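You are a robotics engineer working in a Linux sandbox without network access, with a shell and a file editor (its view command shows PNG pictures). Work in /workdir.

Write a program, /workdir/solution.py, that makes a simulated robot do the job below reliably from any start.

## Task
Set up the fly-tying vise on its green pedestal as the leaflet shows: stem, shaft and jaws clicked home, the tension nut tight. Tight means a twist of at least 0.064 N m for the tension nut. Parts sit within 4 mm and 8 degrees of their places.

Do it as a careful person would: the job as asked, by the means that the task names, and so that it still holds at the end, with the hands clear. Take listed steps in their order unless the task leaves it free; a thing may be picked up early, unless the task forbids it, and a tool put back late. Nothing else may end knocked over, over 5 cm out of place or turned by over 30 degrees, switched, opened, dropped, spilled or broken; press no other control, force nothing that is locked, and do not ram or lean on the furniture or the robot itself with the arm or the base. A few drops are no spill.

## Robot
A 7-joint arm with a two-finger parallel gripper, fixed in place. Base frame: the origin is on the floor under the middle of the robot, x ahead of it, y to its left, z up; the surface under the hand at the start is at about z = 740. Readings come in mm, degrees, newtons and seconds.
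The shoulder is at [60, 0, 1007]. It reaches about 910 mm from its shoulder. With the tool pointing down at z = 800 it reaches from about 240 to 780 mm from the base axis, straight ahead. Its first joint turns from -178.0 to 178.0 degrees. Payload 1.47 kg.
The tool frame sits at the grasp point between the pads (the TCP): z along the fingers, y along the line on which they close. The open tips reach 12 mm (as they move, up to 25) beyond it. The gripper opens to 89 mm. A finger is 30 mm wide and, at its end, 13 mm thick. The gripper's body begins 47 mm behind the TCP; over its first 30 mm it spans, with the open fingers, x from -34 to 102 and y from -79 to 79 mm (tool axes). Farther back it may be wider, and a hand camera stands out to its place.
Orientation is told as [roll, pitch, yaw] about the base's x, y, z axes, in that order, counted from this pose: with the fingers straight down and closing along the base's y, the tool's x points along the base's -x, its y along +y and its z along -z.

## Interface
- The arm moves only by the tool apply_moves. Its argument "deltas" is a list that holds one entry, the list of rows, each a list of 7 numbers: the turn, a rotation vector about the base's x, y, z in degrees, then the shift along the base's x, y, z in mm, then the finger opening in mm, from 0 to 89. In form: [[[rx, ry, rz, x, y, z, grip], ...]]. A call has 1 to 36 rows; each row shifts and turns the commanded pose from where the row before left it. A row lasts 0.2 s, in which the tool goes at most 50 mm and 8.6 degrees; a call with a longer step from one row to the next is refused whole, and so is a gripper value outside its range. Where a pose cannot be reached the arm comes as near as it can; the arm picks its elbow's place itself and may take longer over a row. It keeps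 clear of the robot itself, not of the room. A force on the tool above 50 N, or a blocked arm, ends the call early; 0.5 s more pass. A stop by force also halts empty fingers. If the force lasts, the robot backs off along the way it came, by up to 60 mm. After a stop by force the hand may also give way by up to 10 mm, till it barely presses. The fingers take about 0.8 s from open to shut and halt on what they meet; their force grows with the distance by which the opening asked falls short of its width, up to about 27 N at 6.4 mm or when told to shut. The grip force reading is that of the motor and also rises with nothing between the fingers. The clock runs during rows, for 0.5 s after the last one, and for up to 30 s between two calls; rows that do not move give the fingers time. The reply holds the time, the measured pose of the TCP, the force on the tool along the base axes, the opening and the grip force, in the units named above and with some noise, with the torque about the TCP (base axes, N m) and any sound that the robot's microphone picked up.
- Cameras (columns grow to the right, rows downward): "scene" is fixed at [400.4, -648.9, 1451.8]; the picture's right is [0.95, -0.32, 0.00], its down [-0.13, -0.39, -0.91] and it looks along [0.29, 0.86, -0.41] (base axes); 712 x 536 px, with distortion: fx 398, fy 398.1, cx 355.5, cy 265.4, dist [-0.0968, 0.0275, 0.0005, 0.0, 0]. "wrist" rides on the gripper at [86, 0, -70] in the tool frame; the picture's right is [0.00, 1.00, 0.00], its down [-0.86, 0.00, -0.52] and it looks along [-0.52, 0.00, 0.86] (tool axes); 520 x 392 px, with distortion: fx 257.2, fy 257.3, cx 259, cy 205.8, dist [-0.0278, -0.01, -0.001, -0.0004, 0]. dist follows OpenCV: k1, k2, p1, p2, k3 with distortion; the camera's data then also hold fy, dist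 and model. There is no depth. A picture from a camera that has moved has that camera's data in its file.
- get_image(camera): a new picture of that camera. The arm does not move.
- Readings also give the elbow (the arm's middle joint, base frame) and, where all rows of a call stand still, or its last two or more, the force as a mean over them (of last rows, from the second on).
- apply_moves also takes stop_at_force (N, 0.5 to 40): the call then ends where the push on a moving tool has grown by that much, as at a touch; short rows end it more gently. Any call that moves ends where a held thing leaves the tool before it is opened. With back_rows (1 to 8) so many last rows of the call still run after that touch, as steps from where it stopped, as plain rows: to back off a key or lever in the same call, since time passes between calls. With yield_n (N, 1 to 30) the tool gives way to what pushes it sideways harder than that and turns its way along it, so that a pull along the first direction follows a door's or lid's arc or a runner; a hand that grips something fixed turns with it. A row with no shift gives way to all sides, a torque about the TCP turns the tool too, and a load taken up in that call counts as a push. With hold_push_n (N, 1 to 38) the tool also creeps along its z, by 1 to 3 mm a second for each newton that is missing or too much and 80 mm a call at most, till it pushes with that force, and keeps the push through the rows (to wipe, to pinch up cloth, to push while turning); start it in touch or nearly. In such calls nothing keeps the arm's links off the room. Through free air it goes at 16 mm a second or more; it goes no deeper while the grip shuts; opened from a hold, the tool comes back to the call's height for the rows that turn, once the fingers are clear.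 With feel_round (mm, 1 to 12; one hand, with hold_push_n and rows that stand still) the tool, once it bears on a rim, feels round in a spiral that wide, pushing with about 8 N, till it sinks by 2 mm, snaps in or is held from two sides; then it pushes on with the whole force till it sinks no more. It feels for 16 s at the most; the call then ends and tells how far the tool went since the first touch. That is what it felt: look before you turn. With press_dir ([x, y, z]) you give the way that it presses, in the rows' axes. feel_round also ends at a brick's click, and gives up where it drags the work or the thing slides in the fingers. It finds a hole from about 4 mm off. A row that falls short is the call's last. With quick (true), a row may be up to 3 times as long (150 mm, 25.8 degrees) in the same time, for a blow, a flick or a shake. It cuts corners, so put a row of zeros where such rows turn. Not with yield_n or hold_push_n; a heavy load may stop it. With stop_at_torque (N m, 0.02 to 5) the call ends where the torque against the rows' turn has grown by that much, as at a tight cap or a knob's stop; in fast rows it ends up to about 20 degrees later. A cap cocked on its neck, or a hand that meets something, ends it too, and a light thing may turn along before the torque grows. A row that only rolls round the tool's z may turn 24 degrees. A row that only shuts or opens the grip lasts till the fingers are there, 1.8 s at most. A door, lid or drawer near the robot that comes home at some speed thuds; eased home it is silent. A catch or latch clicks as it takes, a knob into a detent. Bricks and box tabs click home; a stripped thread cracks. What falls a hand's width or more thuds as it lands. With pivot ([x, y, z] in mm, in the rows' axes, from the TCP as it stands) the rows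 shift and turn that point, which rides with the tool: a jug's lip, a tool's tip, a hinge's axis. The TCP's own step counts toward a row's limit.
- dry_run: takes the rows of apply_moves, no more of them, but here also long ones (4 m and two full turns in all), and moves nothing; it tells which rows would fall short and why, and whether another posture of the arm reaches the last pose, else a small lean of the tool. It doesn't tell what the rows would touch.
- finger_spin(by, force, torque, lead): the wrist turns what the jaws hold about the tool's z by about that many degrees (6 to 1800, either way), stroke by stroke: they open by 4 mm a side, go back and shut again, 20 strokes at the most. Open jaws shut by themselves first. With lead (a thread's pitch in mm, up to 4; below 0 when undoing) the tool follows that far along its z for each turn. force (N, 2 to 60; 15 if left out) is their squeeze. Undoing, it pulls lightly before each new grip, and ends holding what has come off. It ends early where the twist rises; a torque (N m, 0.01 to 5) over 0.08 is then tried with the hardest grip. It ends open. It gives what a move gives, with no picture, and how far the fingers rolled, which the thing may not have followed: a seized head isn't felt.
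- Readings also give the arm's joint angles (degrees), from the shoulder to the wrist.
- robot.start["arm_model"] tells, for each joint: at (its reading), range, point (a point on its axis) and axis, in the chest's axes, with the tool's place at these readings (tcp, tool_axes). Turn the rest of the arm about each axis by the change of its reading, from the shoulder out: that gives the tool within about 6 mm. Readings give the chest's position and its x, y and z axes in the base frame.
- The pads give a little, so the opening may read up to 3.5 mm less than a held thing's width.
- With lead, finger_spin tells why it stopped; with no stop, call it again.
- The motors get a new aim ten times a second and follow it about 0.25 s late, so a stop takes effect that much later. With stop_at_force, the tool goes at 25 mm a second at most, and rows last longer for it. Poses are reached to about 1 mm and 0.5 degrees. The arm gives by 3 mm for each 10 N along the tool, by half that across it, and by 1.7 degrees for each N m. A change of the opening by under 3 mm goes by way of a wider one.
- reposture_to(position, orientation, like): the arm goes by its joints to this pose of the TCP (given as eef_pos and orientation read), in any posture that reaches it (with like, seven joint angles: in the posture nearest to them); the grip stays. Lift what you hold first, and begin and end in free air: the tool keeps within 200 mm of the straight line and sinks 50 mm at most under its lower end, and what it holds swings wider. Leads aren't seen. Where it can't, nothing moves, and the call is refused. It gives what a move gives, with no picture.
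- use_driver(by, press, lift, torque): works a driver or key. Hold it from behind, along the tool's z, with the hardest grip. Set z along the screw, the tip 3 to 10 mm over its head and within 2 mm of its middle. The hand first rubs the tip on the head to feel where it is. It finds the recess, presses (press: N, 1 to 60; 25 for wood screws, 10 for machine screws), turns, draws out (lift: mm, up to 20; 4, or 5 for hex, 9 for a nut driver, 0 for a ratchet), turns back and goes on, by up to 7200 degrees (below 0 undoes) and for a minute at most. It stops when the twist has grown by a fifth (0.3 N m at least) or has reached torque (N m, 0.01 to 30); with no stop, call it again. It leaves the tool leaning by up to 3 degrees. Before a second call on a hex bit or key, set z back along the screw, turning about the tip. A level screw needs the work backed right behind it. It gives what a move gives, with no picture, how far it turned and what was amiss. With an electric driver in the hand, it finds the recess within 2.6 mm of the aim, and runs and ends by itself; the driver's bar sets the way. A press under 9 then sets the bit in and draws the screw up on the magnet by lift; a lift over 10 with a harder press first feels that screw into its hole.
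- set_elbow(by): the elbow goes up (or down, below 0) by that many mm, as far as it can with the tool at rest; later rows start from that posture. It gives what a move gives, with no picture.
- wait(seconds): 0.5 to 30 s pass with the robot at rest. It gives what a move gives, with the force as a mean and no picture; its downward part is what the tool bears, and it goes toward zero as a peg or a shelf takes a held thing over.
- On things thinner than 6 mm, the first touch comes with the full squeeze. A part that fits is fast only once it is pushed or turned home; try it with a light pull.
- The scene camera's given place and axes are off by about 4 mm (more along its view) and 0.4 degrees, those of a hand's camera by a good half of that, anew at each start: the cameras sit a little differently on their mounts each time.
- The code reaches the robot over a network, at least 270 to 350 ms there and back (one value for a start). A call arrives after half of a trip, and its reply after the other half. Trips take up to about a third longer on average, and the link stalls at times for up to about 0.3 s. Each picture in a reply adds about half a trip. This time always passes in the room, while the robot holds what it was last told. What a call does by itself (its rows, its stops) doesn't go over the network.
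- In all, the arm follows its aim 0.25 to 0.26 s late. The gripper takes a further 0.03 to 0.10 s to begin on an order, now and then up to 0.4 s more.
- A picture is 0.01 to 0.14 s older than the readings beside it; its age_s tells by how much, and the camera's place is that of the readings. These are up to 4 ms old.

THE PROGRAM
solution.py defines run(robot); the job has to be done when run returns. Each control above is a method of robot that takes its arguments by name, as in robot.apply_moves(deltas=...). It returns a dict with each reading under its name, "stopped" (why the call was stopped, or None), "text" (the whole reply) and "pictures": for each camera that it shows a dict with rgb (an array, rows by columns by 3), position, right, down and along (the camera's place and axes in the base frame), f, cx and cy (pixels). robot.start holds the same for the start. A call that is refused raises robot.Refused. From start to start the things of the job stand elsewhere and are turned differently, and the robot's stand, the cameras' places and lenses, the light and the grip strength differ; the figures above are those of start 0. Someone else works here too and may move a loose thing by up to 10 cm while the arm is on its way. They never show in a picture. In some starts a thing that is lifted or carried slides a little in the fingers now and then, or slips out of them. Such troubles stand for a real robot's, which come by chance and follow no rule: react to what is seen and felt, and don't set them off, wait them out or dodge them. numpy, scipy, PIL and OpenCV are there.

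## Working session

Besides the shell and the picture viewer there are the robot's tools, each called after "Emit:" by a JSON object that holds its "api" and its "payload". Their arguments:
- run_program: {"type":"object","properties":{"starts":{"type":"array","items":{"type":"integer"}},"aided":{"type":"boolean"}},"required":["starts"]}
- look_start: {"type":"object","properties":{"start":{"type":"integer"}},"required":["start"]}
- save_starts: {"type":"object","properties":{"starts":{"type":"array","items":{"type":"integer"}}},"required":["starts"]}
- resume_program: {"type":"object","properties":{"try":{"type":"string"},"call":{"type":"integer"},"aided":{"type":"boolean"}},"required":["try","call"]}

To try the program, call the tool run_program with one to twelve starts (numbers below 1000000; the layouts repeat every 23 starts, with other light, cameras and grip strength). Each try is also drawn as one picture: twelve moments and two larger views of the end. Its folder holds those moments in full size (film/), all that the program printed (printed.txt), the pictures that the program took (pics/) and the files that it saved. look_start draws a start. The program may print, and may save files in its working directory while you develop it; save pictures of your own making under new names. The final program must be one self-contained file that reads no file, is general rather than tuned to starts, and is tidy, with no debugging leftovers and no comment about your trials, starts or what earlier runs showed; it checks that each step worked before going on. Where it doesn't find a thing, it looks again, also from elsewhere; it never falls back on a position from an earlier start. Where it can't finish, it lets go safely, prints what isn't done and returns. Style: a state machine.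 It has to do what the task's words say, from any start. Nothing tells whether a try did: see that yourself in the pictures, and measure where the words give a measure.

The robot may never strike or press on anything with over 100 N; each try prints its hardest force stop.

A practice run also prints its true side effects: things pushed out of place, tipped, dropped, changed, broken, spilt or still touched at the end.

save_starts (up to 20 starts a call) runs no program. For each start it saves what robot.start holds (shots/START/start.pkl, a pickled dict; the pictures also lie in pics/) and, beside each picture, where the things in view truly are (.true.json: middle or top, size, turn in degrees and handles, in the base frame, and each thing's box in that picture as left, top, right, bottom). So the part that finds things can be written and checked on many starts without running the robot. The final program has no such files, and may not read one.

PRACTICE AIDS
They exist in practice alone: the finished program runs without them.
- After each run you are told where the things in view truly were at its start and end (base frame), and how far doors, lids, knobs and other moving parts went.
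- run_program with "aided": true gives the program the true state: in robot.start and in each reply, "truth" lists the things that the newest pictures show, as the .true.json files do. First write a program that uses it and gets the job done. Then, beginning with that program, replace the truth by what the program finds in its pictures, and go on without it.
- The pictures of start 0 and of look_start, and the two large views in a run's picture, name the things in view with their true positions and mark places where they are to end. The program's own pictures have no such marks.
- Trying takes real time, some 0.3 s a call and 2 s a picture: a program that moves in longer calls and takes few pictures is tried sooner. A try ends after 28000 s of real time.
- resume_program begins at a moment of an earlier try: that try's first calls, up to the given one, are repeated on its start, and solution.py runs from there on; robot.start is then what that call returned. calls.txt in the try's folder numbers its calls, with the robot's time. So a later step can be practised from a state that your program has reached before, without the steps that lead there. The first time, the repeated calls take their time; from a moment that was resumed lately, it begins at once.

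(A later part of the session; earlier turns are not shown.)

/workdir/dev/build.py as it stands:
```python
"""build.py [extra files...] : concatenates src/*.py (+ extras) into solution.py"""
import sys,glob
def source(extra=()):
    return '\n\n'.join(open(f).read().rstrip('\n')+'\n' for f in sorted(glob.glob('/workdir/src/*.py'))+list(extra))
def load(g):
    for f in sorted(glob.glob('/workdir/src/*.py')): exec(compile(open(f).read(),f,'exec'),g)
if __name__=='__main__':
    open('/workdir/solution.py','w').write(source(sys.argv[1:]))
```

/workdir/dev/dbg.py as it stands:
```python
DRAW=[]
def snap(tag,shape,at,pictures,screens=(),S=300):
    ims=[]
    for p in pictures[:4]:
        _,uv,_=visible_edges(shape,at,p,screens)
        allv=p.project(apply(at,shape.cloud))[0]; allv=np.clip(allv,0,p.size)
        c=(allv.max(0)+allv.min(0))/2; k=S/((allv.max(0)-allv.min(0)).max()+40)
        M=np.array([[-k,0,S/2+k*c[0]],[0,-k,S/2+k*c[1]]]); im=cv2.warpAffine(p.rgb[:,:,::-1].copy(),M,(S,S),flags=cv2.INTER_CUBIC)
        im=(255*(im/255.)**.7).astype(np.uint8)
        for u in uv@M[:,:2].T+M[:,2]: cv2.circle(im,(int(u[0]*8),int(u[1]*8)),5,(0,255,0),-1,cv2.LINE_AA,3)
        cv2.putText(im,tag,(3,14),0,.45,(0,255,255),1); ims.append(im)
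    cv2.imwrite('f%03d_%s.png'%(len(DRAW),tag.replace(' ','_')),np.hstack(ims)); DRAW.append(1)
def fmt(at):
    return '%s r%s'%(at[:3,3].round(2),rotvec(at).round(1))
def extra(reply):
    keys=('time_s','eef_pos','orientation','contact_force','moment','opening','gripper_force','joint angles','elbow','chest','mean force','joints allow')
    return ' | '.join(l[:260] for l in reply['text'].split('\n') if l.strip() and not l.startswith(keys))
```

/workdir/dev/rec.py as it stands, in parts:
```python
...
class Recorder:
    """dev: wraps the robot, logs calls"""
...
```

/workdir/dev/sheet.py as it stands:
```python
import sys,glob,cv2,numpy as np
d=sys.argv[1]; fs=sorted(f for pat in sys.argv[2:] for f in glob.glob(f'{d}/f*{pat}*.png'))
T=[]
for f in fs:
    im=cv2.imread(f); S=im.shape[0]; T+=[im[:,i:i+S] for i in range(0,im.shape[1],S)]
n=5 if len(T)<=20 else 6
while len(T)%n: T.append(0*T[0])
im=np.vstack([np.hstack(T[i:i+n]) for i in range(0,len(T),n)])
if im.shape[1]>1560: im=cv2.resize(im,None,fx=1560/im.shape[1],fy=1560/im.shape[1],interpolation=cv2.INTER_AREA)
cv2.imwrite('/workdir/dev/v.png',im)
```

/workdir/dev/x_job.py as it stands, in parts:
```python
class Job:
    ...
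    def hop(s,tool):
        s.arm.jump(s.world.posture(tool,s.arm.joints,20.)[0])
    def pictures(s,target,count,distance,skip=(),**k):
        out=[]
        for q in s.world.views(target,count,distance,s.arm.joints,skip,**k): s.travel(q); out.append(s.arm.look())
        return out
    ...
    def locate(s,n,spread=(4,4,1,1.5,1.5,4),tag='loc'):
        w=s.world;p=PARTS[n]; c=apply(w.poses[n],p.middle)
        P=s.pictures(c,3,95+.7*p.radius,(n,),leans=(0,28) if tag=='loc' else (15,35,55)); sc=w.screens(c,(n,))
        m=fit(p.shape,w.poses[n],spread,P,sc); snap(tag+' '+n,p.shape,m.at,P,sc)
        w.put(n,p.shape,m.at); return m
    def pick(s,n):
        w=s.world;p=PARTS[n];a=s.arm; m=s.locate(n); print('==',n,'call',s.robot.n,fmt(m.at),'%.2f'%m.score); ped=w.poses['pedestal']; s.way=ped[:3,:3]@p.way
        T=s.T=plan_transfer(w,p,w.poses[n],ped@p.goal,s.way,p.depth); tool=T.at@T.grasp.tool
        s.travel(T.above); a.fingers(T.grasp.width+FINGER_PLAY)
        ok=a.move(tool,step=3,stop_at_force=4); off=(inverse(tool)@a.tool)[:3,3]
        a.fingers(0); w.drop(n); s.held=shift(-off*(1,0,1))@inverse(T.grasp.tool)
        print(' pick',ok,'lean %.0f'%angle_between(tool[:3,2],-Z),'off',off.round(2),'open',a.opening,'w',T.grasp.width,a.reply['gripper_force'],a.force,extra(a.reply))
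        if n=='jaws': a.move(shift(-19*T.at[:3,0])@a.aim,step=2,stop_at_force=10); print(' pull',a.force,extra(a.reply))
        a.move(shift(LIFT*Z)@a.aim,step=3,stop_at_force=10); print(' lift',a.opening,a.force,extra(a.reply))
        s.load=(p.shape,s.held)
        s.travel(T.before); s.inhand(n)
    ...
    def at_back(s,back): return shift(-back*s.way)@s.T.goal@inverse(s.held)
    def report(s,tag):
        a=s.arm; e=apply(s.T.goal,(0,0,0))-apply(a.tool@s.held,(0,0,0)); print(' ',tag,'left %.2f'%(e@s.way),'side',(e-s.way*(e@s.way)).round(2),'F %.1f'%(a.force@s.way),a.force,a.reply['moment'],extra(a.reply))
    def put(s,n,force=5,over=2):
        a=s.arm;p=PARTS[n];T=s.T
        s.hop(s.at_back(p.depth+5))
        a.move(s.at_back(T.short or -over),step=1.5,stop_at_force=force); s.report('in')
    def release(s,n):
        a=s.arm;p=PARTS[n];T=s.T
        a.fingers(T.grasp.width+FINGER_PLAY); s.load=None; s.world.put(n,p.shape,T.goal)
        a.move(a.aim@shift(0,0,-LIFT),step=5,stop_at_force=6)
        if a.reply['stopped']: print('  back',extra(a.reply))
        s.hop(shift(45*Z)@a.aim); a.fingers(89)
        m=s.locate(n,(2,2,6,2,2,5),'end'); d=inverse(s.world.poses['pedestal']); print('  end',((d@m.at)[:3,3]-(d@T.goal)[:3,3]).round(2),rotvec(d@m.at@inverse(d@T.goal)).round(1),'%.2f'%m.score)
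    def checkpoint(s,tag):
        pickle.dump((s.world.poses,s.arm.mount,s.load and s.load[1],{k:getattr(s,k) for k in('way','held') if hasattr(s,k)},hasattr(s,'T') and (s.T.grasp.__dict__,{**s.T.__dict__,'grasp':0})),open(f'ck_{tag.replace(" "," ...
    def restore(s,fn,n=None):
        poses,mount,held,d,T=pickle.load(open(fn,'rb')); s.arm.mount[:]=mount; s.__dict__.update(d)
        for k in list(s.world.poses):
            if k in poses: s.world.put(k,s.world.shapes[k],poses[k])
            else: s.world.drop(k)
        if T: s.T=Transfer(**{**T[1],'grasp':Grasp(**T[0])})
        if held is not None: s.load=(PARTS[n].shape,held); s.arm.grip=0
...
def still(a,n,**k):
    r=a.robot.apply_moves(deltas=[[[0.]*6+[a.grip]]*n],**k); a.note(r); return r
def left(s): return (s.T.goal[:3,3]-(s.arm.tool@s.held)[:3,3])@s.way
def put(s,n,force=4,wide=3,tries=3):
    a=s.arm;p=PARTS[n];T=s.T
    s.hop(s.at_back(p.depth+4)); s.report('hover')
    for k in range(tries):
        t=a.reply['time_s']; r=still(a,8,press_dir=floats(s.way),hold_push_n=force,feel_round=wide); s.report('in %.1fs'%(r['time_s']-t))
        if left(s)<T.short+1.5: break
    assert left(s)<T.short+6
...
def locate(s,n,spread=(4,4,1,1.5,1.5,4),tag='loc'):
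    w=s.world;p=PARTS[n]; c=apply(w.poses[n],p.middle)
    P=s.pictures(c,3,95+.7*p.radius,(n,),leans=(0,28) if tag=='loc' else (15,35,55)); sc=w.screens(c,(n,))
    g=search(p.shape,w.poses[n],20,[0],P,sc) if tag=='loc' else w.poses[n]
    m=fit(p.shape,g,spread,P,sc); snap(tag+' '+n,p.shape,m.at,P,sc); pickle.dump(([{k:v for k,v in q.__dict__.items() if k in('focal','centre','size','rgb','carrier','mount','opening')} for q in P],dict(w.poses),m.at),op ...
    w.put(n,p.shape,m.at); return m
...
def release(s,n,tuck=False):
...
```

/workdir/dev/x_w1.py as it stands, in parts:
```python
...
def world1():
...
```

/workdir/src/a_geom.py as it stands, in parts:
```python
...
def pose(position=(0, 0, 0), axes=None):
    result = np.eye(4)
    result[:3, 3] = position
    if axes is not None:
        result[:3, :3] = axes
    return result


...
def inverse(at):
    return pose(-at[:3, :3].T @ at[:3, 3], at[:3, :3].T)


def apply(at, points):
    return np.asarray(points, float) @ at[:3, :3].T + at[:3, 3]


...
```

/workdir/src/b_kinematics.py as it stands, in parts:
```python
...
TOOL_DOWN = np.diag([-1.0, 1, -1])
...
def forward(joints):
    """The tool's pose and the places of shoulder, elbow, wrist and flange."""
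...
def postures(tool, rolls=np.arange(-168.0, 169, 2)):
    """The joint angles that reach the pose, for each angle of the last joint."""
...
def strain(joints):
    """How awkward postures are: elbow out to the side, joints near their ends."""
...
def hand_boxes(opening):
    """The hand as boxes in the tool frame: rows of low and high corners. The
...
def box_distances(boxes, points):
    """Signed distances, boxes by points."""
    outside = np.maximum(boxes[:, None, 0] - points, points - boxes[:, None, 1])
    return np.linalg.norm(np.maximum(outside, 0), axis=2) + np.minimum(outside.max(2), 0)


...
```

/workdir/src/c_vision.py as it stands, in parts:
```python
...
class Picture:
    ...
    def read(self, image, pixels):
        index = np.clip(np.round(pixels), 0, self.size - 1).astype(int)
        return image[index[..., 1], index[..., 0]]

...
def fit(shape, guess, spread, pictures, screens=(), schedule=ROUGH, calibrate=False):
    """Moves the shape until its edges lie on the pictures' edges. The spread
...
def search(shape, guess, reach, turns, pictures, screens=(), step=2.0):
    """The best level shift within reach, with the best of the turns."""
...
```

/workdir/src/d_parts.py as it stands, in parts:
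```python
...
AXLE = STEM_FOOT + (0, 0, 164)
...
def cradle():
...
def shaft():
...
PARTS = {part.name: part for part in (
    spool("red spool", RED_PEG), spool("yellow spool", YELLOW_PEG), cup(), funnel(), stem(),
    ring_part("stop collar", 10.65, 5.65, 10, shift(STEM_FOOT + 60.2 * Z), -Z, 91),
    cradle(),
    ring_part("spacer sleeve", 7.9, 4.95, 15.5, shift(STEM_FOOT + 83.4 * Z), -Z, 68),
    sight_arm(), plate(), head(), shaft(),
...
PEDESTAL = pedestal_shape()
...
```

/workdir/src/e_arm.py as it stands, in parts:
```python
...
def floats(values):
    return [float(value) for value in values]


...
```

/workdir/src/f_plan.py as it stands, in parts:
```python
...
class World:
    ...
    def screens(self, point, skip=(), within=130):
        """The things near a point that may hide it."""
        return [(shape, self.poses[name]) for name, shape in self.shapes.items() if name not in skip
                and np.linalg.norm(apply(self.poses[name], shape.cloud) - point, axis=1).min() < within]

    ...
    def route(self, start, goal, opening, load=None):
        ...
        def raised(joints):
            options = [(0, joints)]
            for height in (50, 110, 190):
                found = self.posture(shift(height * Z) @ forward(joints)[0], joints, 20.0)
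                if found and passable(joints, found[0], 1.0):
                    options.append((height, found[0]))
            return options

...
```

Emit:
{"api": "resume_program", "payload": {"try": "021_start1", "call": 287, "aided": true}}

```text
start 1: the program ran to its end; ended at 874 s after 159 calls; force stops 0; side effects: none; picture: runs/023_start1/film.png
truly, at the start (base frame, mm): vise pedestal middle [545.0, 237.0, 759.0], turned -135.0 degrees; thread spool middle [175.0, 629.0, 754.0], turned -150.0 degrees; thread spool middle [109.0, 578.0, 754.0], turned -67.0 degrees; stacker cup middle [696.0, 139.0, 764.0], turned 168.0 degrees; stacker funnel middle [463.0, 118.0, 758.0], turned 6.0 degrees; stop collar middle [60.0, 395.0, 745.0], turned -35.0 degrees; bobbin cradle middle [341.0, 209.0, 784.0], turned -32.0 degrees; spacer sleeve middle [382.0, 302.0, 748.0], turned 158.0 degrees; sight plate arm middle [401.0, 468.0, 756.0], turned -174.0 degrees; sight plate middle [303.0, 535.0, 779.0], turned -46.0 degrees; vise head middle [647.0, 148.0, 769.0], turned -134.0 degrees; friction washer middle [687.0, -1.0, 750.0], turned 45.0 degrees; crank handle middle [632.0, -114.0, 752.0], turned 85.0 degrees; vise stem middle [243.0, 582.0, 824.0], turned -46.0 degrees; rotary shaft middle [740.0, 58.0, 770.0], turned -134.0 degrees; tension nut middle [597.0, 22.0, 761.0], turned -44.0 degrees
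truly, at the end (base frame, mm): vise pedestal middle [542.0, 238.0, 759.0], turned -104.0 degrees; thread spool middle [515.0, 267.0, 770.0], turned -163.0 degrees; thread spool middle [505.0, 229.0, 770.0], turned -94.0 degrees; stacker cup middle [526.0, 307.0, 772.0], turned -133.0 degrees; stacker funnel middle [526.0, 307.0, 782.0], turned 51.0 degrees; stop collar middle [548.0, 186.0, 821.0], turned -109.0 degrees; bobbin cradle middle [563.0, 254.0, 869.0], turned -103.0 degrees; spacer sleeve middle [548.0, 185.0, 849.0], turned 127.0 degrees; sight plate arm middle [568.0, 240.0, 864.0], turned -89.0 degrees; sight plate middle [594.0, 292.0, 890.0], turned -90.0 degrees; vise head middle [548.0, 187.0, 912.0], turned 168.0 degrees; crank handle middle [632.0, -114.0, 752.0], turned 85.0 degrees; vise stem middle [548.0, 185.0, 832.0], turned -103.0 degrees; rotary shaft middle [740.0, 58.0, 770.0], turned -134.0 degrees; tension nut middle [596.0, 22.0, 761.0], turned -44.0 degrees; head parts board middle [649.0, 27.0, 764.0], turned -44.0 degrees
.2  1.3  0.3] 0.69 208 open 18.3
CK sight arm_held call 362
  hover left 55.74 side [-0.18  0.17  0.  ] F 1.1 [-0.7  0.1 -1.1] [-0.02, 0.0, -0.01] 
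  in 9.6s left 1.89 side [1.84 1.92 0.  ] F -1.0 [-0.56 -0.24  1.02] [-0.02, -0.04, 0.02] the tool went since the first touch: [-1.5, -0.8, -50.9] | stopped in row 8: it sank and bears again, or is held from two sides; the commanded pose is now the measured one
  in 5.9s left 1.82 side [2.5  1.91 0.  ] F -3.5 [-0.59 -0.38  3.45] [-0.01, -0.03, 0.0] the tool went since the first touch: [-0.8, -0.4, 0.0] | stopped in row 8: it sank and bears again, or is held from two sides; the commanded pose is now the measured one
  in 17.5s left 1.44 side [3.93 1.62 0.  ] F -3.4 [0.77 0.76 3.36] [-0.05, -0.08, 0.0] the tool went since the first touch: [-1.9, -0.3, 0.0]
  end [ 2.16 -3.17  2.34] [-1.5 -0.6  0.1] 0.56
  true sight plate arm [ -2.3  35.5 125. ] model [ -3.5  38.4 125.9] [127.0, 60.0, 23.0]
CK sight arm call 377
== sight plate call 97 [302.28 534.26 747.91] r[ -1.    0.4 -45.4] 0.57
 pick True lean 1 off [0.42 0.69 0.06] open 2.5 w 2.4 24.4 [-0.32  0.06  0.04] 
 lift 2.5 [-0.1 -0.2 -0.4] 
 hand [ 0.33 -0.11  0.93] [-0.1  0.5  0.2] 0.80 139 open 2.5
CK sight plate_held call 395
  hover left 17.11 side [ 0.21 -0.15 -0.  ] F 1.1 [-0.1 -0.6 -1.1] [0.02, 0.02, 0.01] 
  in 12.1s left -3.54 side [0.52 4.48 0.  ] F -3.2 [-0.1   0.07  3.16] [-0.07, 0.04, 0.01] the tool went since the first touch: [-0.6, -3.7, -12.2] | stopped in row 8: it sank and bears again, or is held from two sides; the commanded pose is now the measured one
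  end [ 1.92  0.17 -5.41] [-2.8 -4.2 -1.7] 0.65
  true sight plate [-49.6  65.2 150. ] model [-49.4  63.4 155.3] [84.0, 2.0, 62.0]
CK sight plate call 410
== head call 135 [647.14 147.05 777.04] r[  0.1  -0.  -43.9] 0.72
 pick True lean 0 off [0.42 0.18 0.1 ] open 20.3 w 21.7 27.9 [0.16 0.11 0.1 ] 
 lift 20.3 [-0.2  0.3 -1.2] 
 hand [-0.31  0.    0.41] [ 0.2 -0.4 -0.2] 0.74 146 open 20.3
CK head_held call 433
  hover left 19.97 side [-0.13  0.22  0.  ] F 0.2 [-1.1  0.7 -0.2] [0.01, -0.01, 0.01] 
  in 7.3s left -0.90 side [2.98 2.25 0.  ] F -1.6 [-0.69 -0.57  1.62] [0.05, 0.01, -0.01] the tool went since the first touch: [-2.8, -1.2, -17.3] | stopped in row 8: it sank and bears again, or is held from two sides; the commanded pose is now the measured one
  end [ 2.44 -2.53  0.3 ] [-0.4 -0.7 -0.2] 0.71
  true vise head [ 51.2  15.3 172. ] model [ 49.   18.  171.9] [25.0, 42.0, 30.0]
CK head call 446
```

```bash
cd /workdir && head -40 runs/023_start1/printed.txt | cut -c1-330; python dev/sheet.py runs/023_start1 end_
```

```text
head board [651.4  25.9 748. ] r[  0.   0. -44.]
head [647.52 147.12 777.  ] r[  0.   0. -44.]
shaft [734.05  63.98 785.6 ] r[  0.   0. -44.]
jaws [636.8   60.16 756.3 ] r[  0.   0. -44.]
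tension nut [597.29  22.55 756.5 ] r[  0.   0. -44.]
washer [687.  -1. 748.] r[0. 0. 0.]
crank [ 661.4 -116.3  754. ] r[ -6.1   0.3 174.9]
  hover left 85.19 side [-0.27  0.03  0.  ] F 0.8 [ 0.2  0.5 -0.8] [0.0, 0.05, 0.03] 
  in 12.8s left 19.69 side [0.43 0.17 0.  ] F -0.6 [-1.93 -1.16  0.64] [-0.09, 0.05, 0.01] 
  in 20.4s left 5.78 side [2.47 2.41 0.  ] F -2.7 [-0.14  0.16  2.73] [0.07, -0.1, -0.01] the tool went since the first touch: [-2.7, -2.4, 0.0]
  tuck [-2.63 -2.16  0.95] [-0.6  0.2  1. ] stopped in row 15: the force on the tool changed by as much as was asked; the commanded pose now lies on the row's line, as far along as the tool got
  end [ 2.82 -1.5  -1.29] [ 0.1 -3.7 -0.2] 0.54
  true bobbin cradle [-18.7  16.6 129. ] model [-17.1  18.  132.9] [154.0, 30.0, 94.0]
CK bobbin cradle call 309
== spacer sleeve call 29 [382.13 302.31 740.62] r[-0.2  0.1  0. ] 0.76
 pick True lean 0 off [-0.28  0.1  -0.15] open 15.5 w 15.8 28.0 [-0.14  0.13  0.28] 
 lift 15.5 [-0.3  0.  -0.2] 
 hand [-0.05  0.06  0.62] [-0.1 -0.3 -0. ] 0.50 61 open 15.5
CK spacer sleeve_held call 324
  hover left 72.13 side [-0.06  0.04  0.  ] F -0.1 [-0.5  0.1  0.1] [0.01, 0.01, 0.02] 
  in 8.9s left 36.25 side [1.66 1.51 0.  ] F -2.1 [-0.68 -0.66  2.05] [0.05, -0.05, 0.02] the tool went since the first touch: [-2.0, -1.1, -33.1] | stopped in row 8: it sank and bears again, or is held from two sides; the commanded pose is now the measured one
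  in 6.4s left 11.29 side [1.46 1.86 0.  ] F -2.7 [-0.1  -0.15  2.7 ] [0.03, -0.1, 0.03] the tool went since the first touch: [-0.3, 0.0, -24.1] | stopped in row 8: it sank and bears again, or is held from two sides; the commanded pose is now the measured one
  in 3.2s left 1.83 side [1.76 1.97 0.  ] F -2.4 [ 0.01 -0.24  2.4 ] [0.01, -0.05, -0.01] the tool went since the first touch: [-0.1, 0.0, -8.2] | stopped in row 8: it sank and bears again, or is held from two sides; the commanded pose is now the measured one
  end [ 2.24 -1.48  2.07] [-0.1 -2.4 -0. ] 0.74
  true spacer sleeve [ 51.9  16.4 109. ] model [ 50.   18.  107.2] [15.0, 15.0, 16.0]
CK spacer sleeve call 340
== sight arm call 61 [344.25 481.7  749.23] r[  -8.3   -3.4 -172.9] 0.68
 pick True lean 6 off [-0.01  0.6   0.09] open 18.3 w 19.7 28.5 [0.1  0.12 0.01] 
 lift 18.3 [-0.4  0.1 -0.4] 
 hand [-0.65  0.01  1.18] [-0.2  1.3  0.3] 0.69 208 open 18.3
CK sight arm_held call 362
  hover left 55.74 side [-0.18  0.17  0.  ] F 1.1 [-0.7  0.1 -1.1] [-0.02, 0.0, -0.01] 
  in 9.6s left 1.89 side [1.84 1.92 0.  ] F -1.0 [-0.56 -0.24  1.02] [-0.02, -0.04, 0.02] the tool went since the first touch: [-1.5, -0.8, -50.9] | stopped in row 8: it sank and bears again, or is held from two sides; the commanded pose is now the measured one
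  in 5.9s left 1.82 side [2.5  1.91 0.  ] F -3.5 [-0.59 -0.38  3.45] [-0.01, -0.03, 0.0] the tool went since the first touch: [-0.8, -0.4, 0.0] | stopped in row 8: it sank and bears again, or is held from two sides; the commanded pose is now the measured one
  in 17.5s left 1.44 side [3.93 1.62 0.  ] F -3.4 [0.77 0.76 3.36] [-0.05, -0.08, 0.0] the tool went since the first touch: [-1.9, -0.3, 0.0]
  end [ 2.16 -3.17  2.34] [-1.5 -0.6  0.1] 0.56
  true sight plate arm [ -2.3  35.5 125. ] model [ -3.5  38.4 125.9] [127.0, 60.0, 23.0]
CK sight arm call 377
== sight plate call 97 [302.28 534.26 747.91] r[ -1.    0.4 -45.4] 0.57
 pick True lean 1 off [0.42 0.69 0.06] open 2.5 w 2.4 24.4 [-0.32  0.06  0.04] 
```

View /workdir/dev/v.png

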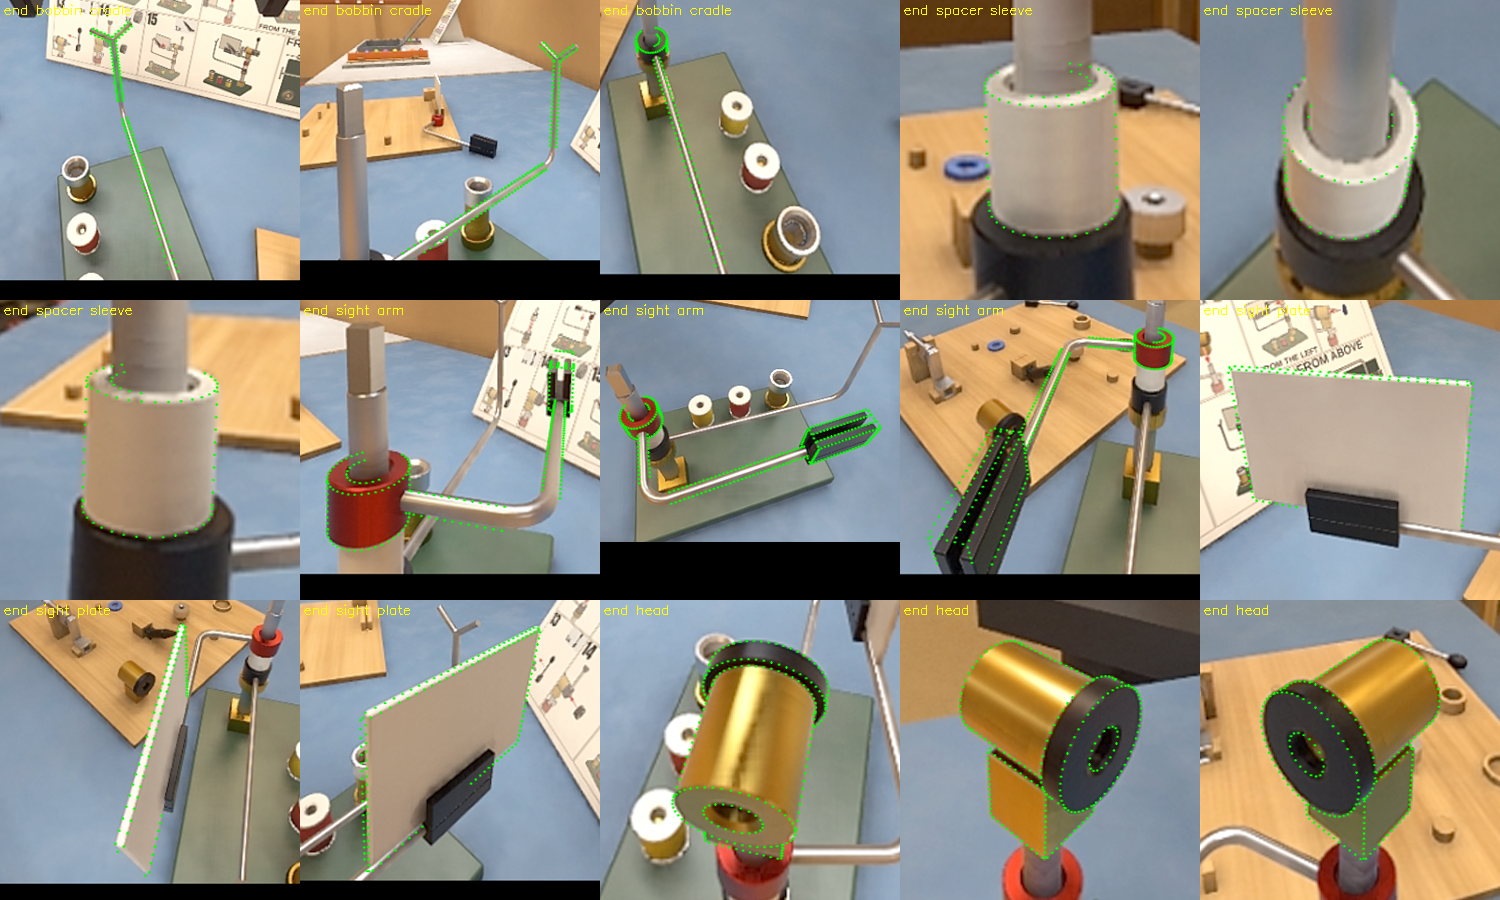

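```bash
cd /workdir
cat >> dev/x_job.py <<'E'
def rebase(s,n):
    w=s.world; old=w.poses['pedestal']; P=s.pictures(apply(old,(10,0,25)),3,150,('pedestal',)); sc=w.screens(old[:3,3],('pedestal',))
    m=fit(PEDESTAL,search(PEDESTAL,old,10,range(-4,5,2),P,sc),(3,3,.01,.01,.01,3),P,sc); w.put('pedestal',PEDESTAL,m.at); print('ped',fmt(m.at),'%.2f'%m.score,'moved',fmt(inverse(old)@m.at),'| rel',n,fmt(inverse(m.at@PARTS[n].goal)@w.poses[n]))
Job.rebase=rebase
def push(s,F,rows=8,**k):
    a=s.arm; t=a.reply['time_s']; r=still(a,rows,press_dir=floats(s.way),hold_push_n=F,**k); s.report('push %g %s %.1fs'%(F,k,r['time_s']-t)); return r
Job.push=push
E
cat > dev/x_run.py <<'E'
BASE=446
def run(robot):
    np.set_printoptions(suppress=True,linewidth=200)
    R=Recorder(robot); J=Job(R); J.restore('/workdir/runs/023_start1/ck_head.pkl'); a=J.arm; w=J.world
    J.rebase('head'); n='shaft'; p=PARTS[n]
    J.pick(n); J.checkpoint(n+'_held'); print(fmt(J.T.grasp.tool),a.joints)
    J.hop(J.at_back(p.depth+4)); J.report('hover')
    J.push(3,feel_round=3)
    for F in (3,3,5,7,9):
        r=J.push(F,12,yield_n=2)
        if 'heard' in r['text']: break
    J.release(n); J.checkpoint(n); J.rebase('head')
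E
python dev/build.py dev/rec.py dev/dbg.py dev/x_w1.py dev/x_job.py dev/x_run.py
```

```text
(no output)
```

Emit:
{"api": "resume_program", "payload": {"try": "023_start1", "call": 446, "aided": true}}

```text
start 1: the program ran to its end; ended at 983 s after 67 calls; force stops 0; side effects: none; picture: runs/024_start1/film.png
truly, at the start (base frame, mm): vise pedestal middle [545.0, 237.0, 759.0], turned -135.0 degrees; thread spool middle [175.0, 629.0, 754.0], turned -150.0 degrees; thread spool middle [109.0, 578.0, 754.0], turned -67.0 degrees; stacker cup middle [696.0, 139.0, 764.0], turned 168.0 degrees; stacker funnel middle [463.0, 118.0, 758.0], turned 6.0 degrees; stop collar middle [60.0, 395.0, 745.0], turned -35.0 degrees; bobbin cradle middle [341.0, 209.0, 784.0], turned -32.0 degrees; spacer sleeve middle [382.0, 302.0, 748.0], turned 158.0 degrees; sight plate arm middle [401.0, 468.0, 756.0], turned -174.0 degrees; sight plate middle [303.0, 535.0, 779.0], turned -46.0 degrees; vise head middle [647.0, 148.0, 769.0], turned -134.0 degrees; friction washer middle [687.0, -1.0, 750.0], turned 45.0 degrees; crank handle middle [632.0, -114.0, 752.0], turned 85.0 degrees; vise stem middle [243.0, 582.0, 824.0], turned -46.0 degrees; rotary shaft middle [740.0, 58.0, 770.0], turned -134.0 degrees; tension nut middle [597.0, 22.0, 761.0], turned -44.0 degrees
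truly, at the end (base frame, mm): vise pedestal middle [544.0, 238.0, 759.0], turned -104.0 degrees; thread spool middle [516.0, 267.0, 770.0], turned -163.0 degrees; thread spool middle [507.0, 229.0, 770.0], turned -95.0 degrees; stacker cup middle [528.0, 306.0, 772.0], turned -133.0 degrees; stacker funnel middle [528.0, 306.0, 782.0], turned 50.0 degrees; stop collar middle [549.0, 185.0, 821.0], turned -109.0 degrees; bobbin cradle middle [567.0, 253.0, 869.0], turned -105.0 degrees; spacer sleeve middle [549.0, 185.0, 849.0], turned 110.0 degrees; sight plate arm middle [581.0, 233.0, 864.0], turned -103.0 degrees; sight plate middle [616.0, 273.0, 891.0], turned -103.0 degrees; vise head middle [549.0, 186.0, 912.0], turned 163.0 degrees; friction washer middle [687.0, -1.0, 750.0], turned 45.0 degrees; crank handle middle [632.0, -114.0, 752.0], turned 85.0 degrees; vise stem middle [549.0, 185.0, 832.0], turned -103.0 degrees; rotary shaft middle [551.0, 193.0, 905.0], turned 163.0 degrees; tension nut middle [596.0, 22.0, 761.0], turned -44.0 degrees
ped [542.36 239.19 740.  ] r[   0.     0.  -102.9] 0.69 moved [ 1.33 -1.22 -0.  ] r[ 0.  -0.  -0.8] | rel head [ 0.88 -0.58  0.3 ] r[-0.4 -0.7  0.7]
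== shaft call 24 [734.26  63.47 785.17] r[  0.    0.3 -43.9] 0.53
 pick True lean 0 off [-0.29 -0.15 -0.44] open 14.8 w 15.2 28.1 [-0.02  0.01 -0.13] 
 lift 14.8 [-0.1  0.8  0.1] 
 hand [0.22 0.01 0.25] [0.3 0.8 0.1] 0.54 264 open 14.8
CK shaft_held call 480
[-20.     0.    -0.63] r[  0. 180.   0.] [ 29.   26.7   1.6  89.   -0.7  64.3 -46.4]
  hover left 55.53 side [-0.18  0.04  0.09] F -0.1 [ 0.3  0.  -0.3] [0.02, -0.01, 0.03] 
  push 3 {'feel_round': 3} 10.7s left -0.34 side [-0.1   0.02 -0.07] F -0.2 [ 0.21  0.17 -0.92] [0.03, -0.02, 0.01] the tool went since the first touch: [0.2, -0.5, 0.0] | heard: snap | stopped in row 8: it sank and bears again, or is held from two sides; the commanded pose is now the measured one
  push 3 {'yield_n': 2} 3.3s left -1.12 side [ 0.06 -0.01 -0.08] F -2.9 [ 1.54  2.6  -0.83] [0.03, -0.02, 0.01] 
  push 3 {'yield_n': 2} 3.3s left -1.14 side [ 0.06 -0.01 -0.08] F -3.1 [ 1.93  2.71 -0.9 ] [0.1, -0.05, 0.05] 
  push 5 {'yield_n': 2} 3.2s left -1.14 side [ 0.03 -0.01 -0.08] F -4.7 [ 1.63  4.49 -1.11] [0.05, -0.03, 0.02] 
  push 7 {'yield_n': 2} 3.2s left -1.74 side [ 0.21 -0.05 -0.15] F -7.0 [ 3.2   6.44 -1.74] [0.09, -0.05, 0.07] 
  push 9 {'yield_n': 2} 3.3s left -2.28 side [-0.39  0.09 -1.37] F -8.4 [ 3.44  7.81 -0.86] [0.09, -0.07, 0.01] 
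  back stopped in row 3: the force on the tool changed by as much as was asked; the commanded pose now lies on the row's line, as far along as the tool got
  end [ 0.41  1.8  -0.05] [-0.7 -0.  -3.8] 0.51
  true rotary shaft [ 43.1  18.8 165. ] model [ 43.4  18.  165. ] [15.0, 45.0, 84.0]
CK shaft call 500
ped [543.9  238.41 740.  ] r[   0.     0.  -104.1] 0.69 moved [ 0.42  1.67 -0.  ] r[-0.   0.  -1.1] | rel head [ 0.14 -1.26  0.3 ] r[-0.3 -0.7  1.8]
```

```bash
cd /workdir && ls runs/023_start1/pics | tail -20; cat > dev/t_x.py <<'E'
import cv2,glob,numpy as np,sys
fs=sorted(glob.glob(sys.argv[1]+'/pics/*wrist.png'))[int(sys.argv[2]):][:12]
T=[cv2.putText(cv2.resize(cv2.imread(f)[::-1,::-1],None,fx=.75,fy=.75),f.split('/')[-1][:3],(5,20),0,.6,(0,255,255),2) for f in fs]
while len(T)%4: T.append(0*T[0])
cv2.imwrite('dev/v.png',np.vstack([np.hstack(T[i:i+4]) for i in range(0,len(T),4)]))
E
python dev/t_x.py runs/023_start1 -10; sed -n '/^39[6-9]/,$p' runs/023_start1/log.txt | cut -c1-200 | grep -v "^4[2][0-9]" | sed 's/apply {.*grip/apply {grip/' | head -40
```

```text
464_wrist.json
464_wrist.png
466_wrist.json
466_wrist.png
470_wrist.json
470_wrist.png
474_wrist.json
474_wrist.png
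477_wrist.json
477_wrist.png
482_wrist.json
482_wrist.png
494_wrist.json
494_wrist.png
502_wrist.json
502_wrist.png
505_wrist.json
505_wrist.png
507_wrist.json
507_wrist.png
396 repos {'p': [616.3, 275.6, 946.7]} t 776.4 [616.4, 275.5, 947.3] [0.0, 0.1, -102.1] F [-0.1, -0.6, -1.1] [0.02, 0.02, 0.01] op 2.5 
397 apply {grip': 0.0} t 788.5 [
398 apply {grip': 11.4} t 789.8 [615.1, 271.7, 925.9] [0.0, -0.4, -102.9] F [0.0, 0.7, 0.6] [-0.01, -0.01, -0.01] op 10.9 
399 apply {grip': 11.4} t 792.4 [616.3, 272.7, 971.6] [0.0, -0.4, -102.9] F [0.1, -0.9, -0.9] [-0.04, 0.01, 0.0] op 10.9 
400 repos {'p': [616.0, 272.0, 1016.2]} t 793.6 [616.5, 271.1, 1015.2] [0.0, -0.4, -102.9] F [0.3, 0.2, -0.5] [0.0, -0.01, 0.01] op 10.9 
401 apply {grip': 89.0} t 795.3 [615.3, 271.8, 1015.9] [0.0, -0.4, -102.8] F [0.3, -0.3, -0.4] [-0.01, -0.04, -0.02] op 88.6 
402 repos {'p': [649.3, 254.3, 993.9]} t 797.3 [648.6, 254.9, 993.5] [13.3, -15.8, -57.7] F [0.1, -0.6, -0.9] [-0.01, -0.04, 0.0] op 88.6 
403 repos {'p': [629.5, 275.2, 976.0]} t 799.0 [629.4, 275.0, 976.1] [-0.2, -34.9, 0.2] F [-0.9, 0.2, 0.0] [-0.01, 0.01, -0.01] op 88.6 
405 repos {'p': [616.2, 235.1, 966.5]} t 801.9 [616.3, 235.0, 966.0] [0.0, -14.8, -90.2] F [0.6, -0.3, -0.8] [0.02, 0.02, 0.04] op 88.6 
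407 repos {'p': [604.8, 261.1, 975.7]} t 804.9 [605.4, 260.6, 976.4] [-9.1, -9.2, -165.5] F [0.3, -0.8, 0.2] [0.01, -0.01, -0.01] op 88.6 
408 repos {'p': [609.5, 286.7, 1026.0]} t 807.3 [610.5, 286.9, 1025.6] [0.3, -34.7, 120.2] F [-0.2, -0.5, -0.1] [-0.03, 0.02, 0.02] op 88.6 
409 repos {'p': [609.5, 286.7, 976.0]} t 808.5 [610.0, 288.0, 976.5] [0.0, -35.0, 119.9] F [0.0, -0.1, -0.5] [0.0, 0.04, 0.03] op 88.6 
411 repos {'p': [609.5, 286.1, 1026.1]} t 810.4 [609.0, 285.5, 1024.7] [0.1, -35.0, 119.9] F [0.9, 0.1, 0.6] [0.04, 0.01, -0.02] op 88.6 
412 repos {'p': [629.2, 178.4, 882.9]} t 811.7 [629.6, 178.0, 883.0] [0.2, -28.3, 120.1] F [-0.1, 0.0, -0.4] [0.0, -0.02, -0.01] op 88.6 
413 repos {'p': [629.2, 178.4, 832.9]} t 813.6 [630.3, 179.2, 834.9] [0.1, -28.0, 120.1] F [-0.8, 0.5, 0.0] [0.0, 0.04, -0.01] op 88.6 
415 repos {'p': [629.7, 179.1, 943.3]} t 815.5 [629.6, 178.6, 943.6] [-0.1, -28.0, 120.0] F [0.3, 0.1, -0.1] [0.05, 0.03, 0.02] op 88.6 
416 repos {'p': [616.2, 165.4, 832.9]} t 817.3 [615.9, 165.3, 832.8] [-0.2, -28.1, 150.2] F [-0.2, 0.5, 0.8] [0.03, 0.0, -0.01] op 88.6 
418 repos {'p': [616.5, 166.0, 883.1]} t 819.2 [617.3, 166.8, 885.0] [-0.3, -28.1, 150.2] F [-1.0, -0.8, -0.6] [0.01, -0.01, -0.03] op 88.6 
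419 repos {'p': [622.2, 130.0, 897.9]} t 821.1 [622.0, 131.3, 899.2] [-9.3, -10.1, -165.3] F [0.0, 0.2, 0.7] [-0.01, -0.03, -0.01] op 88.6 
430 repos {'p': [650.9, 143.5, 895.0]} t 844.6 [650.8, 143.2, 895.5] [-0.2, -0.2, 136.4] F [-0.4, -0.4, -0.3] [0.01, 0.0, 0.01] op 20.3 
431 repos {'p': [550.0, 183.2, 1039.2]} t 847.0 [549.1, 184.1, 1039.9] [0.1, 0.2, 77.6] F [0.3, -0.1, -1.4] [0.01, 0.0, 0.03] op 20.3 
432 repos {'p': [550.0, 183.2, 989.2]} t 848.2 [550.3, 184.0, 989.3] [0.1, 0.2, 77.7] F [0.1, 0.6, -1.2] [0.02, 0.02, -0.02] op 20.3 
434 repos {'p': [549.9, 182.7, 963.1]} t 849.9 [550.4, 182.0, 963.7] [0.0, 0.1, 77.7] F [-1.1, 0.7, -0.2] [0.01, -0.01, 0.01] op 20.3 
435 apply {grip': 0.0} t 857.2 [
436 apply {grip': 30.7} t 858.5 [546.9, 181.2, 943.4] [0.8, 0.6, 77.8] F [-0.8, -0.7, -0.2] [0.02, 0.01, 0.01] op 30.8 
437 apply {grip': 30.7} t 861.4 [547.5, 181.9, 988.0] [0.8, 0.6, 77.8] F [0.4, -1.2, -1.5] [0.04, 0.0, 0.0] op 30.8 
438 repos {'p': [548.1, 181.1, 1032.2]} t 862.5 [547.1, 181.1, 1032.9] [0.8, 0.7, 77.8] F [0.7, -0.4, 0.2] [0.02, 0.01, 0.02] op 30.8 
439 apply {grip': 89.0} t 864.2 [547.1, 181.1, 1032.9] [0.8, 0.7, 77.8] F [-1.1, 0.0, -0.7] [0.03, 0.01, 0.02] op 88.3 
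440 repos {'p': [551.1, 237.3, 966.3]} t 865.7 [551.9, 236.7, 965.4] [0.1, -14.9, 89.9] F [0.5, 1.0, -0.2] [-0.01, -0.02, 0.06] op 88.3 
442 repos {'p': [544.2, 217.7, 963.1]} t 868.3 [544.2, 217.7, 963.7] [7.4, -14.9, 152.2] F [0.2, 0.2, -0.3] [-0.02, 0.03, 0.0] op 88.3 
443 repos {'p': [527.5, 174.8, 979.7]} t 870.4 [527.0, 174.9, 980.6] [-0.1, -35.0, -149.7] F [0.5, 0.3, 0.3] [-0.01, 0.01, 0.03] op 88.3 
445 repos {'p': [564.8, 164.9, 979.7]} t 873.3 [564.1, 164.9, 979.0] [0.2, -35.0, -60.2] F [-0.6, -0.6, 0.0] [-0.02, 0.02, -0.02] op 88.3 
```

View /workdir/dev/v.png

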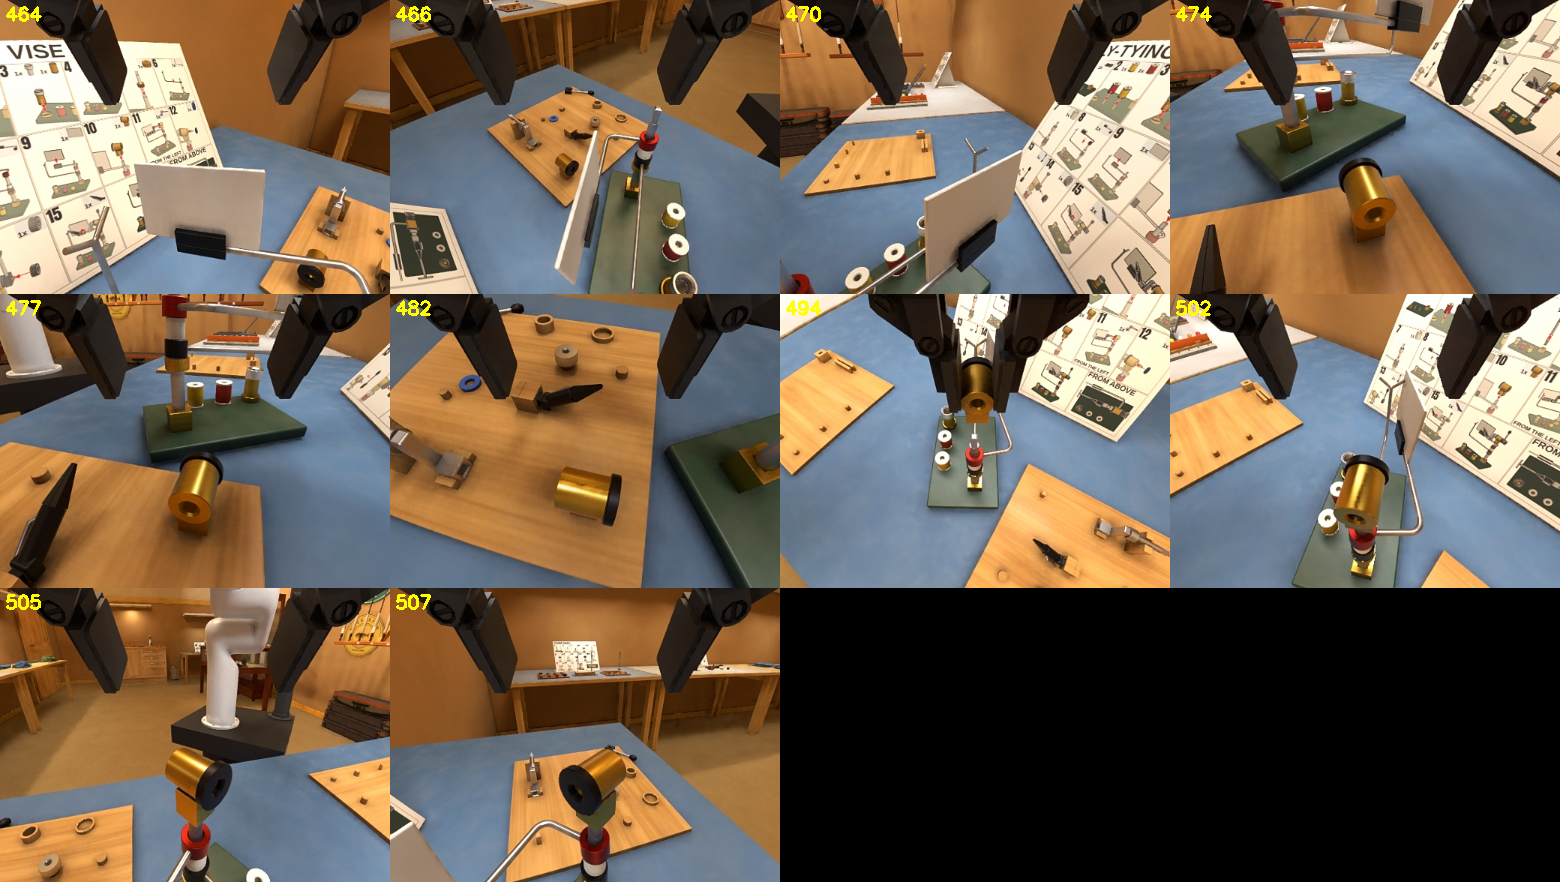

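```bash
cd /workdir && cat > dev/t_y.py <<'E'
import build; build.load(globals()); exec(open('/workdir/dev/x_w1.py').read())
import pickle,re,ast
w=world1(); poses=pickle.load(open('/workdir/runs/023_start1/ck_sight_plate.pkl','rb'))[0]
for k in poses: w.put(k,w.shapes[k],poses[k])
Q=[];q=None
for l in open('/workdir/runs/023_start1/log.txt'):
    n=int(l.split()[0])
    if 409<=n<=432 and 'repos' in l:
        m=re.findall(r'\[[^\]]*\]',l); p=ast.literal_eval(m[0]); o=ast.literal_eval(m[2])
        T=pose(p,Rotation.from_euler('xyz',o,degrees=True).as_matrix()@TOOL_DOWN); O=postures(T); q=O[(strain(O)+(0 if q is None else np.abs(O-q).max(1)/400)).argmin()]; Q.append((n,q))
for (n,a),(m,b) in zip(Q,Q[1:]):
    best=[]
    for name in ('sight plate','sight arm'):
        c=apply(w.poses[name],w.shapes[name].cloud); r=[]
        for s in np.linspace(0,1,30):
            j=a+(b-a)*s; T,pl=forward(j); d=box_distances(hand_boxes(89),apply(inverse(T),c)).min(1); r.append((d.min().round(1),int(d.argmin()),round(s,2)))
        best.append(min(r))
    print(n,m,b.round(),[(float(x),y,float(z)) for x,y,z in best])
E
cd dev && python t_y.py
```

```text
409 411 [12. 37.  4. 61. 31. 91. 74.] [(44.4, 2, 0.0), (85.5, 0, 0.0)]
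411 412 [ 8. 38. -0. 80. 27. 76. 58.] [(33.7, 0, 0.48), (14.8, 0, 1.0)]
412 413 [ 7. 41.  1. 83. 27. 70. 56.] [(47.5, 7, 1.0), (3.7, 0, 0.31)]
413 415 [ 6. 35.  2. 75. 25. 82. 62.] [(47.5, 7, 0.0), (2.7, 0, 0.31)]
415 416 [ 7. 48.  4. 68. 15. 86. 36.] [(30.2, 7, 1.0), (26.7, 0, 0.59)]
416 418 [10. 46. -1. 64. 18. 92. 36.] [(21.8, 2, 1.0), (20.1, 2, 0.66)]
418 419 [ 7. 33.  3. 82.  7. 76. -6.] [(21.8, 2, 0.0), (25.9, 2, 0.0)]
419 420 [  8.  20.   2.  99.  -1.  61. -50.] [(39.6, 5, 0.0), (31.9, 2, 0.0)]
420 421 [  8.  29.   2. 105.  -1.  46. -50.] [(57.9, 9, 1.0), (24.9, 7, 0.97)]
421 423 [  8.  20.   2.  99.  -0.  60. -50.] [(57.9, 9, 0.0), (24.9, 7, 0.0)]
423 424 [15. 27. -5. 95.  3. 59.  2.] [(35.6, 6, 1.0), (25.7, 3, 1.0)]
424 425 [16. 34. -3. 91.  2. 55. 56.] [(31.7, 6, 0.14), (25.7, 3, 0.0)]
425 430 [11. 30.  3. 88. -1. 62. 58.] [(40.4, 8, 0.0), (42.8, 7, 0.0)]
430 431 [ 28.   9.  -9.  94.   1.  77. 122.] [(58.5, 7, 0.03), (59.3, 0, 0.1)]
431 432 [ 27.  10.  -7. 102.   1.  69. 122.] [(72.1, 2, 1.0), (110.4, 0, 1.0)]
```

```bash
cd /workdir
sed -i 's/if found and passable(joints, found\[0\], 1.0):/if found and passable(joints, found[0], 10):/' src/f_plan.py
python - <<'E'
s=open('/workdir/dev/x_job.py').read()
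s=s.replace("ped=w.poses['pedestal']; s.way=ped[:3,:3]@p.way","ped=w.poses['pedestal'] if base is None else w.poses[base]@inverse(PARTS[base].goal); s.way=ped[:3,:3]@p.way")
s=s.replace("def pick(s,n):","def pick(s,n,base=None):")
open('/workdir/dev/x_job.py','w').write(s)
E
cat > dev/x_run.py <<'E'
BASE=513
def run(robot):
    np.set_printoptions(suppress=True,linewidth=200)
    R=Recorder(robot); J=Job(R); J.restore('/workdir/runs/024_start1/ck_shaft.pkl'); a=J.arm; w=J.world
    J.rebase('head')
    for n in ('washer','crank'):
        p=PARTS[n]
        J.pick(n,'shaft'); J.checkpoint(n+'_held'); print(fmt(J.T.grasp.tool),a.joints)
        J.hop(J.at_back(p.depth+4)); J.report('hover')
        J.push(3,feel_round=3)
        if left(J)>1.5: J.push(3,12,yield_n=2)
        assert left(J)<3
        J.release(n); J.locate('shaft',(2,2,2,3,3,3),'end'); print('shaft',fmt(inverse(w.poses['pedestal']@PARTS['shaft'].goal)@w.poses['shaft'])); J.checkpoint(n)
E
python dev/build.py dev/rec.py dev/dbg.py dev/x_w1.py dev/x_job.py dev/x_run.py; tail -2 runs/024_start1/calls.txt
```

```text
512 982.7 s reposture_to
513 983.0 s get_image
```

Emit:
{"api": "resume_program", "payload": {"try": "024_start1", "call": 513, "aided": true}}

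```text
start 1: the program crashed; ended at 1065 s after 34 calls; force stops 0; side effects: vise shaft is still touched; picture: runs/025_start1/film.png
truly, at the start (base frame, mm): vise pedestal middle [545.0, 237.0, 759.0], turned -135.0 degrees; thread spool middle [175.0, 629.0, 754.0], turned -150.0 degrees; thread spool middle [109.0, 578.0, 754.0], turned -67.0 degrees; stacker cup middle [696.0, 139.0, 764.0], turned 168.0 degrees; stacker funnel middle [463.0, 118.0, 758.0], turned 6.0 degrees; stop collar middle [60.0, 395.0, 745.0], turned -35.0 degrees; bobbin cradle middle [341.0, 209.0, 784.0], turned -32.0 degrees; spacer sleeve middle [382.0, 302.0, 748.0], turned 158.0 degrees; sight plate arm middle [401.0, 468.0, 756.0], turned -174.0 degrees; sight plate middle [303.0, 535.0, 779.0], turned -46.0 degrees; vise head middle [647.0, 148.0, 769.0], turned -134.0 degrees; friction washer middle [687.0, -1.0, 750.0], turned 45.0 degrees; crank handle middle [632.0, -114.0, 752.0], turned 85.0 degrees; vise stem middle [243.0, 582.0, 824.0], turned -46.0 degrees; rotary shaft middle [740.0, 58.0, 770.0], turned -134.0 degrees; tension nut middle [597.0, 22.0, 761.0], turned -44.0 degrees
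truly, at the end (base frame, mm): vise pedestal middle [543.0, 238.0, 759.0], turned -104.0 degrees; thread spool middle [516.0, 267.0, 770.0], turned -163.0 degrees; thread spool middle [507.0, 229.0, 770.0], turned -94.0 degrees; stacker cup middle [527.0, 306.0, 772.0], turned -133.0 degrees; stacker funnel middle [527.0, 306.0, 782.0], turned 50.0 degrees; stop collar middle [549.0, 186.0, 821.0], turned -109.0 degrees; bobbin cradle middle [567.0, 253.0, 869.0], turned -105.0 degrees; spacer sleeve middle [549.0, 185.0, 849.0], turned 111.0 degrees; sight plate arm middle [581.0, 234.0, 864.0], turned -103.0 degrees; sight plate middle [615.0, 273.0, 891.0], turned -103.0 degrees; vise head middle [549.0, 187.0, 912.0], turned 163.0 degrees; friction washer middle [729.0, -61.0, 750.0], turned -152.0 degrees; crank handle middle [632.0, -114.0, 752.0], turned 85.0 degrees; vise stem middle [549.0, 185.0, 832.0], turned -103.0 degrees; rotary shaft middle [551.0, 193.0, 905.0], turned 163.0 degrees; tension nut middle [596.0, 22.0, 761.0], turned -44.0 degrees
ped [543.15 238.8  740.  ] r[   0.     0.  -103.8] 0.71 moved [ 0.21  0.85 -0.  ] r[-0.   0.  -0.9] | rel head [ 0.4  -0.64  0.3 ] r[-0.4 -0.7  1.6]
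== washer call 21 [687.45  -0.91 747.49] r[-0.3 -0.4  0. ] 0.69
 pick True lean 0 off [ 0.22 -0.25 -0.67] open 19.7 w 19.6 27.7 [-0.03  0.    0.35] 
 lift 0.1 [ 0.1 -1.6  0.6] stopped in row 1: the force on the tool changed by as much as was asked; the commanded pose now lies on the row's line, as far along as the tool got
 hand [0. 0. 0.] [0. 0. 0.] 0.00 0 open 0.1
CK washer_held call 544
[ 0.   0.  26.4] r[180.   0.   0.] [ 22.4  30.1 -45.2 131.3  97.6 109.3 -31.8]
  hover left 26.05 side [-0.23  0.07  0.06] F 0.4 [0.2 0.4 0.6] [-0.03, 0.0, 0.02] 
  push 3 {'feel_round': 3} 18.6s left 17.90 side [ 0.87 -0.26  1.89] F -2.9 [-0.24 -2.97  0.16] [0.01, 0.0, -0.03] the tool went since the first touch: [-2.3, 0.6, -1.7]
  push 3 {'yield_n': 2} 3.3s left 17.90 side [ 0.87 -0.26  1.89] F -3.2 [-0.26 -3.28  0.19] [0.01, 0.0, -0.02] 
Traceback (most recent call last):
  File "solution.py", line 1267, in run
    assert left(J)<3
           ^^^^^^^^^
AssertionError
```

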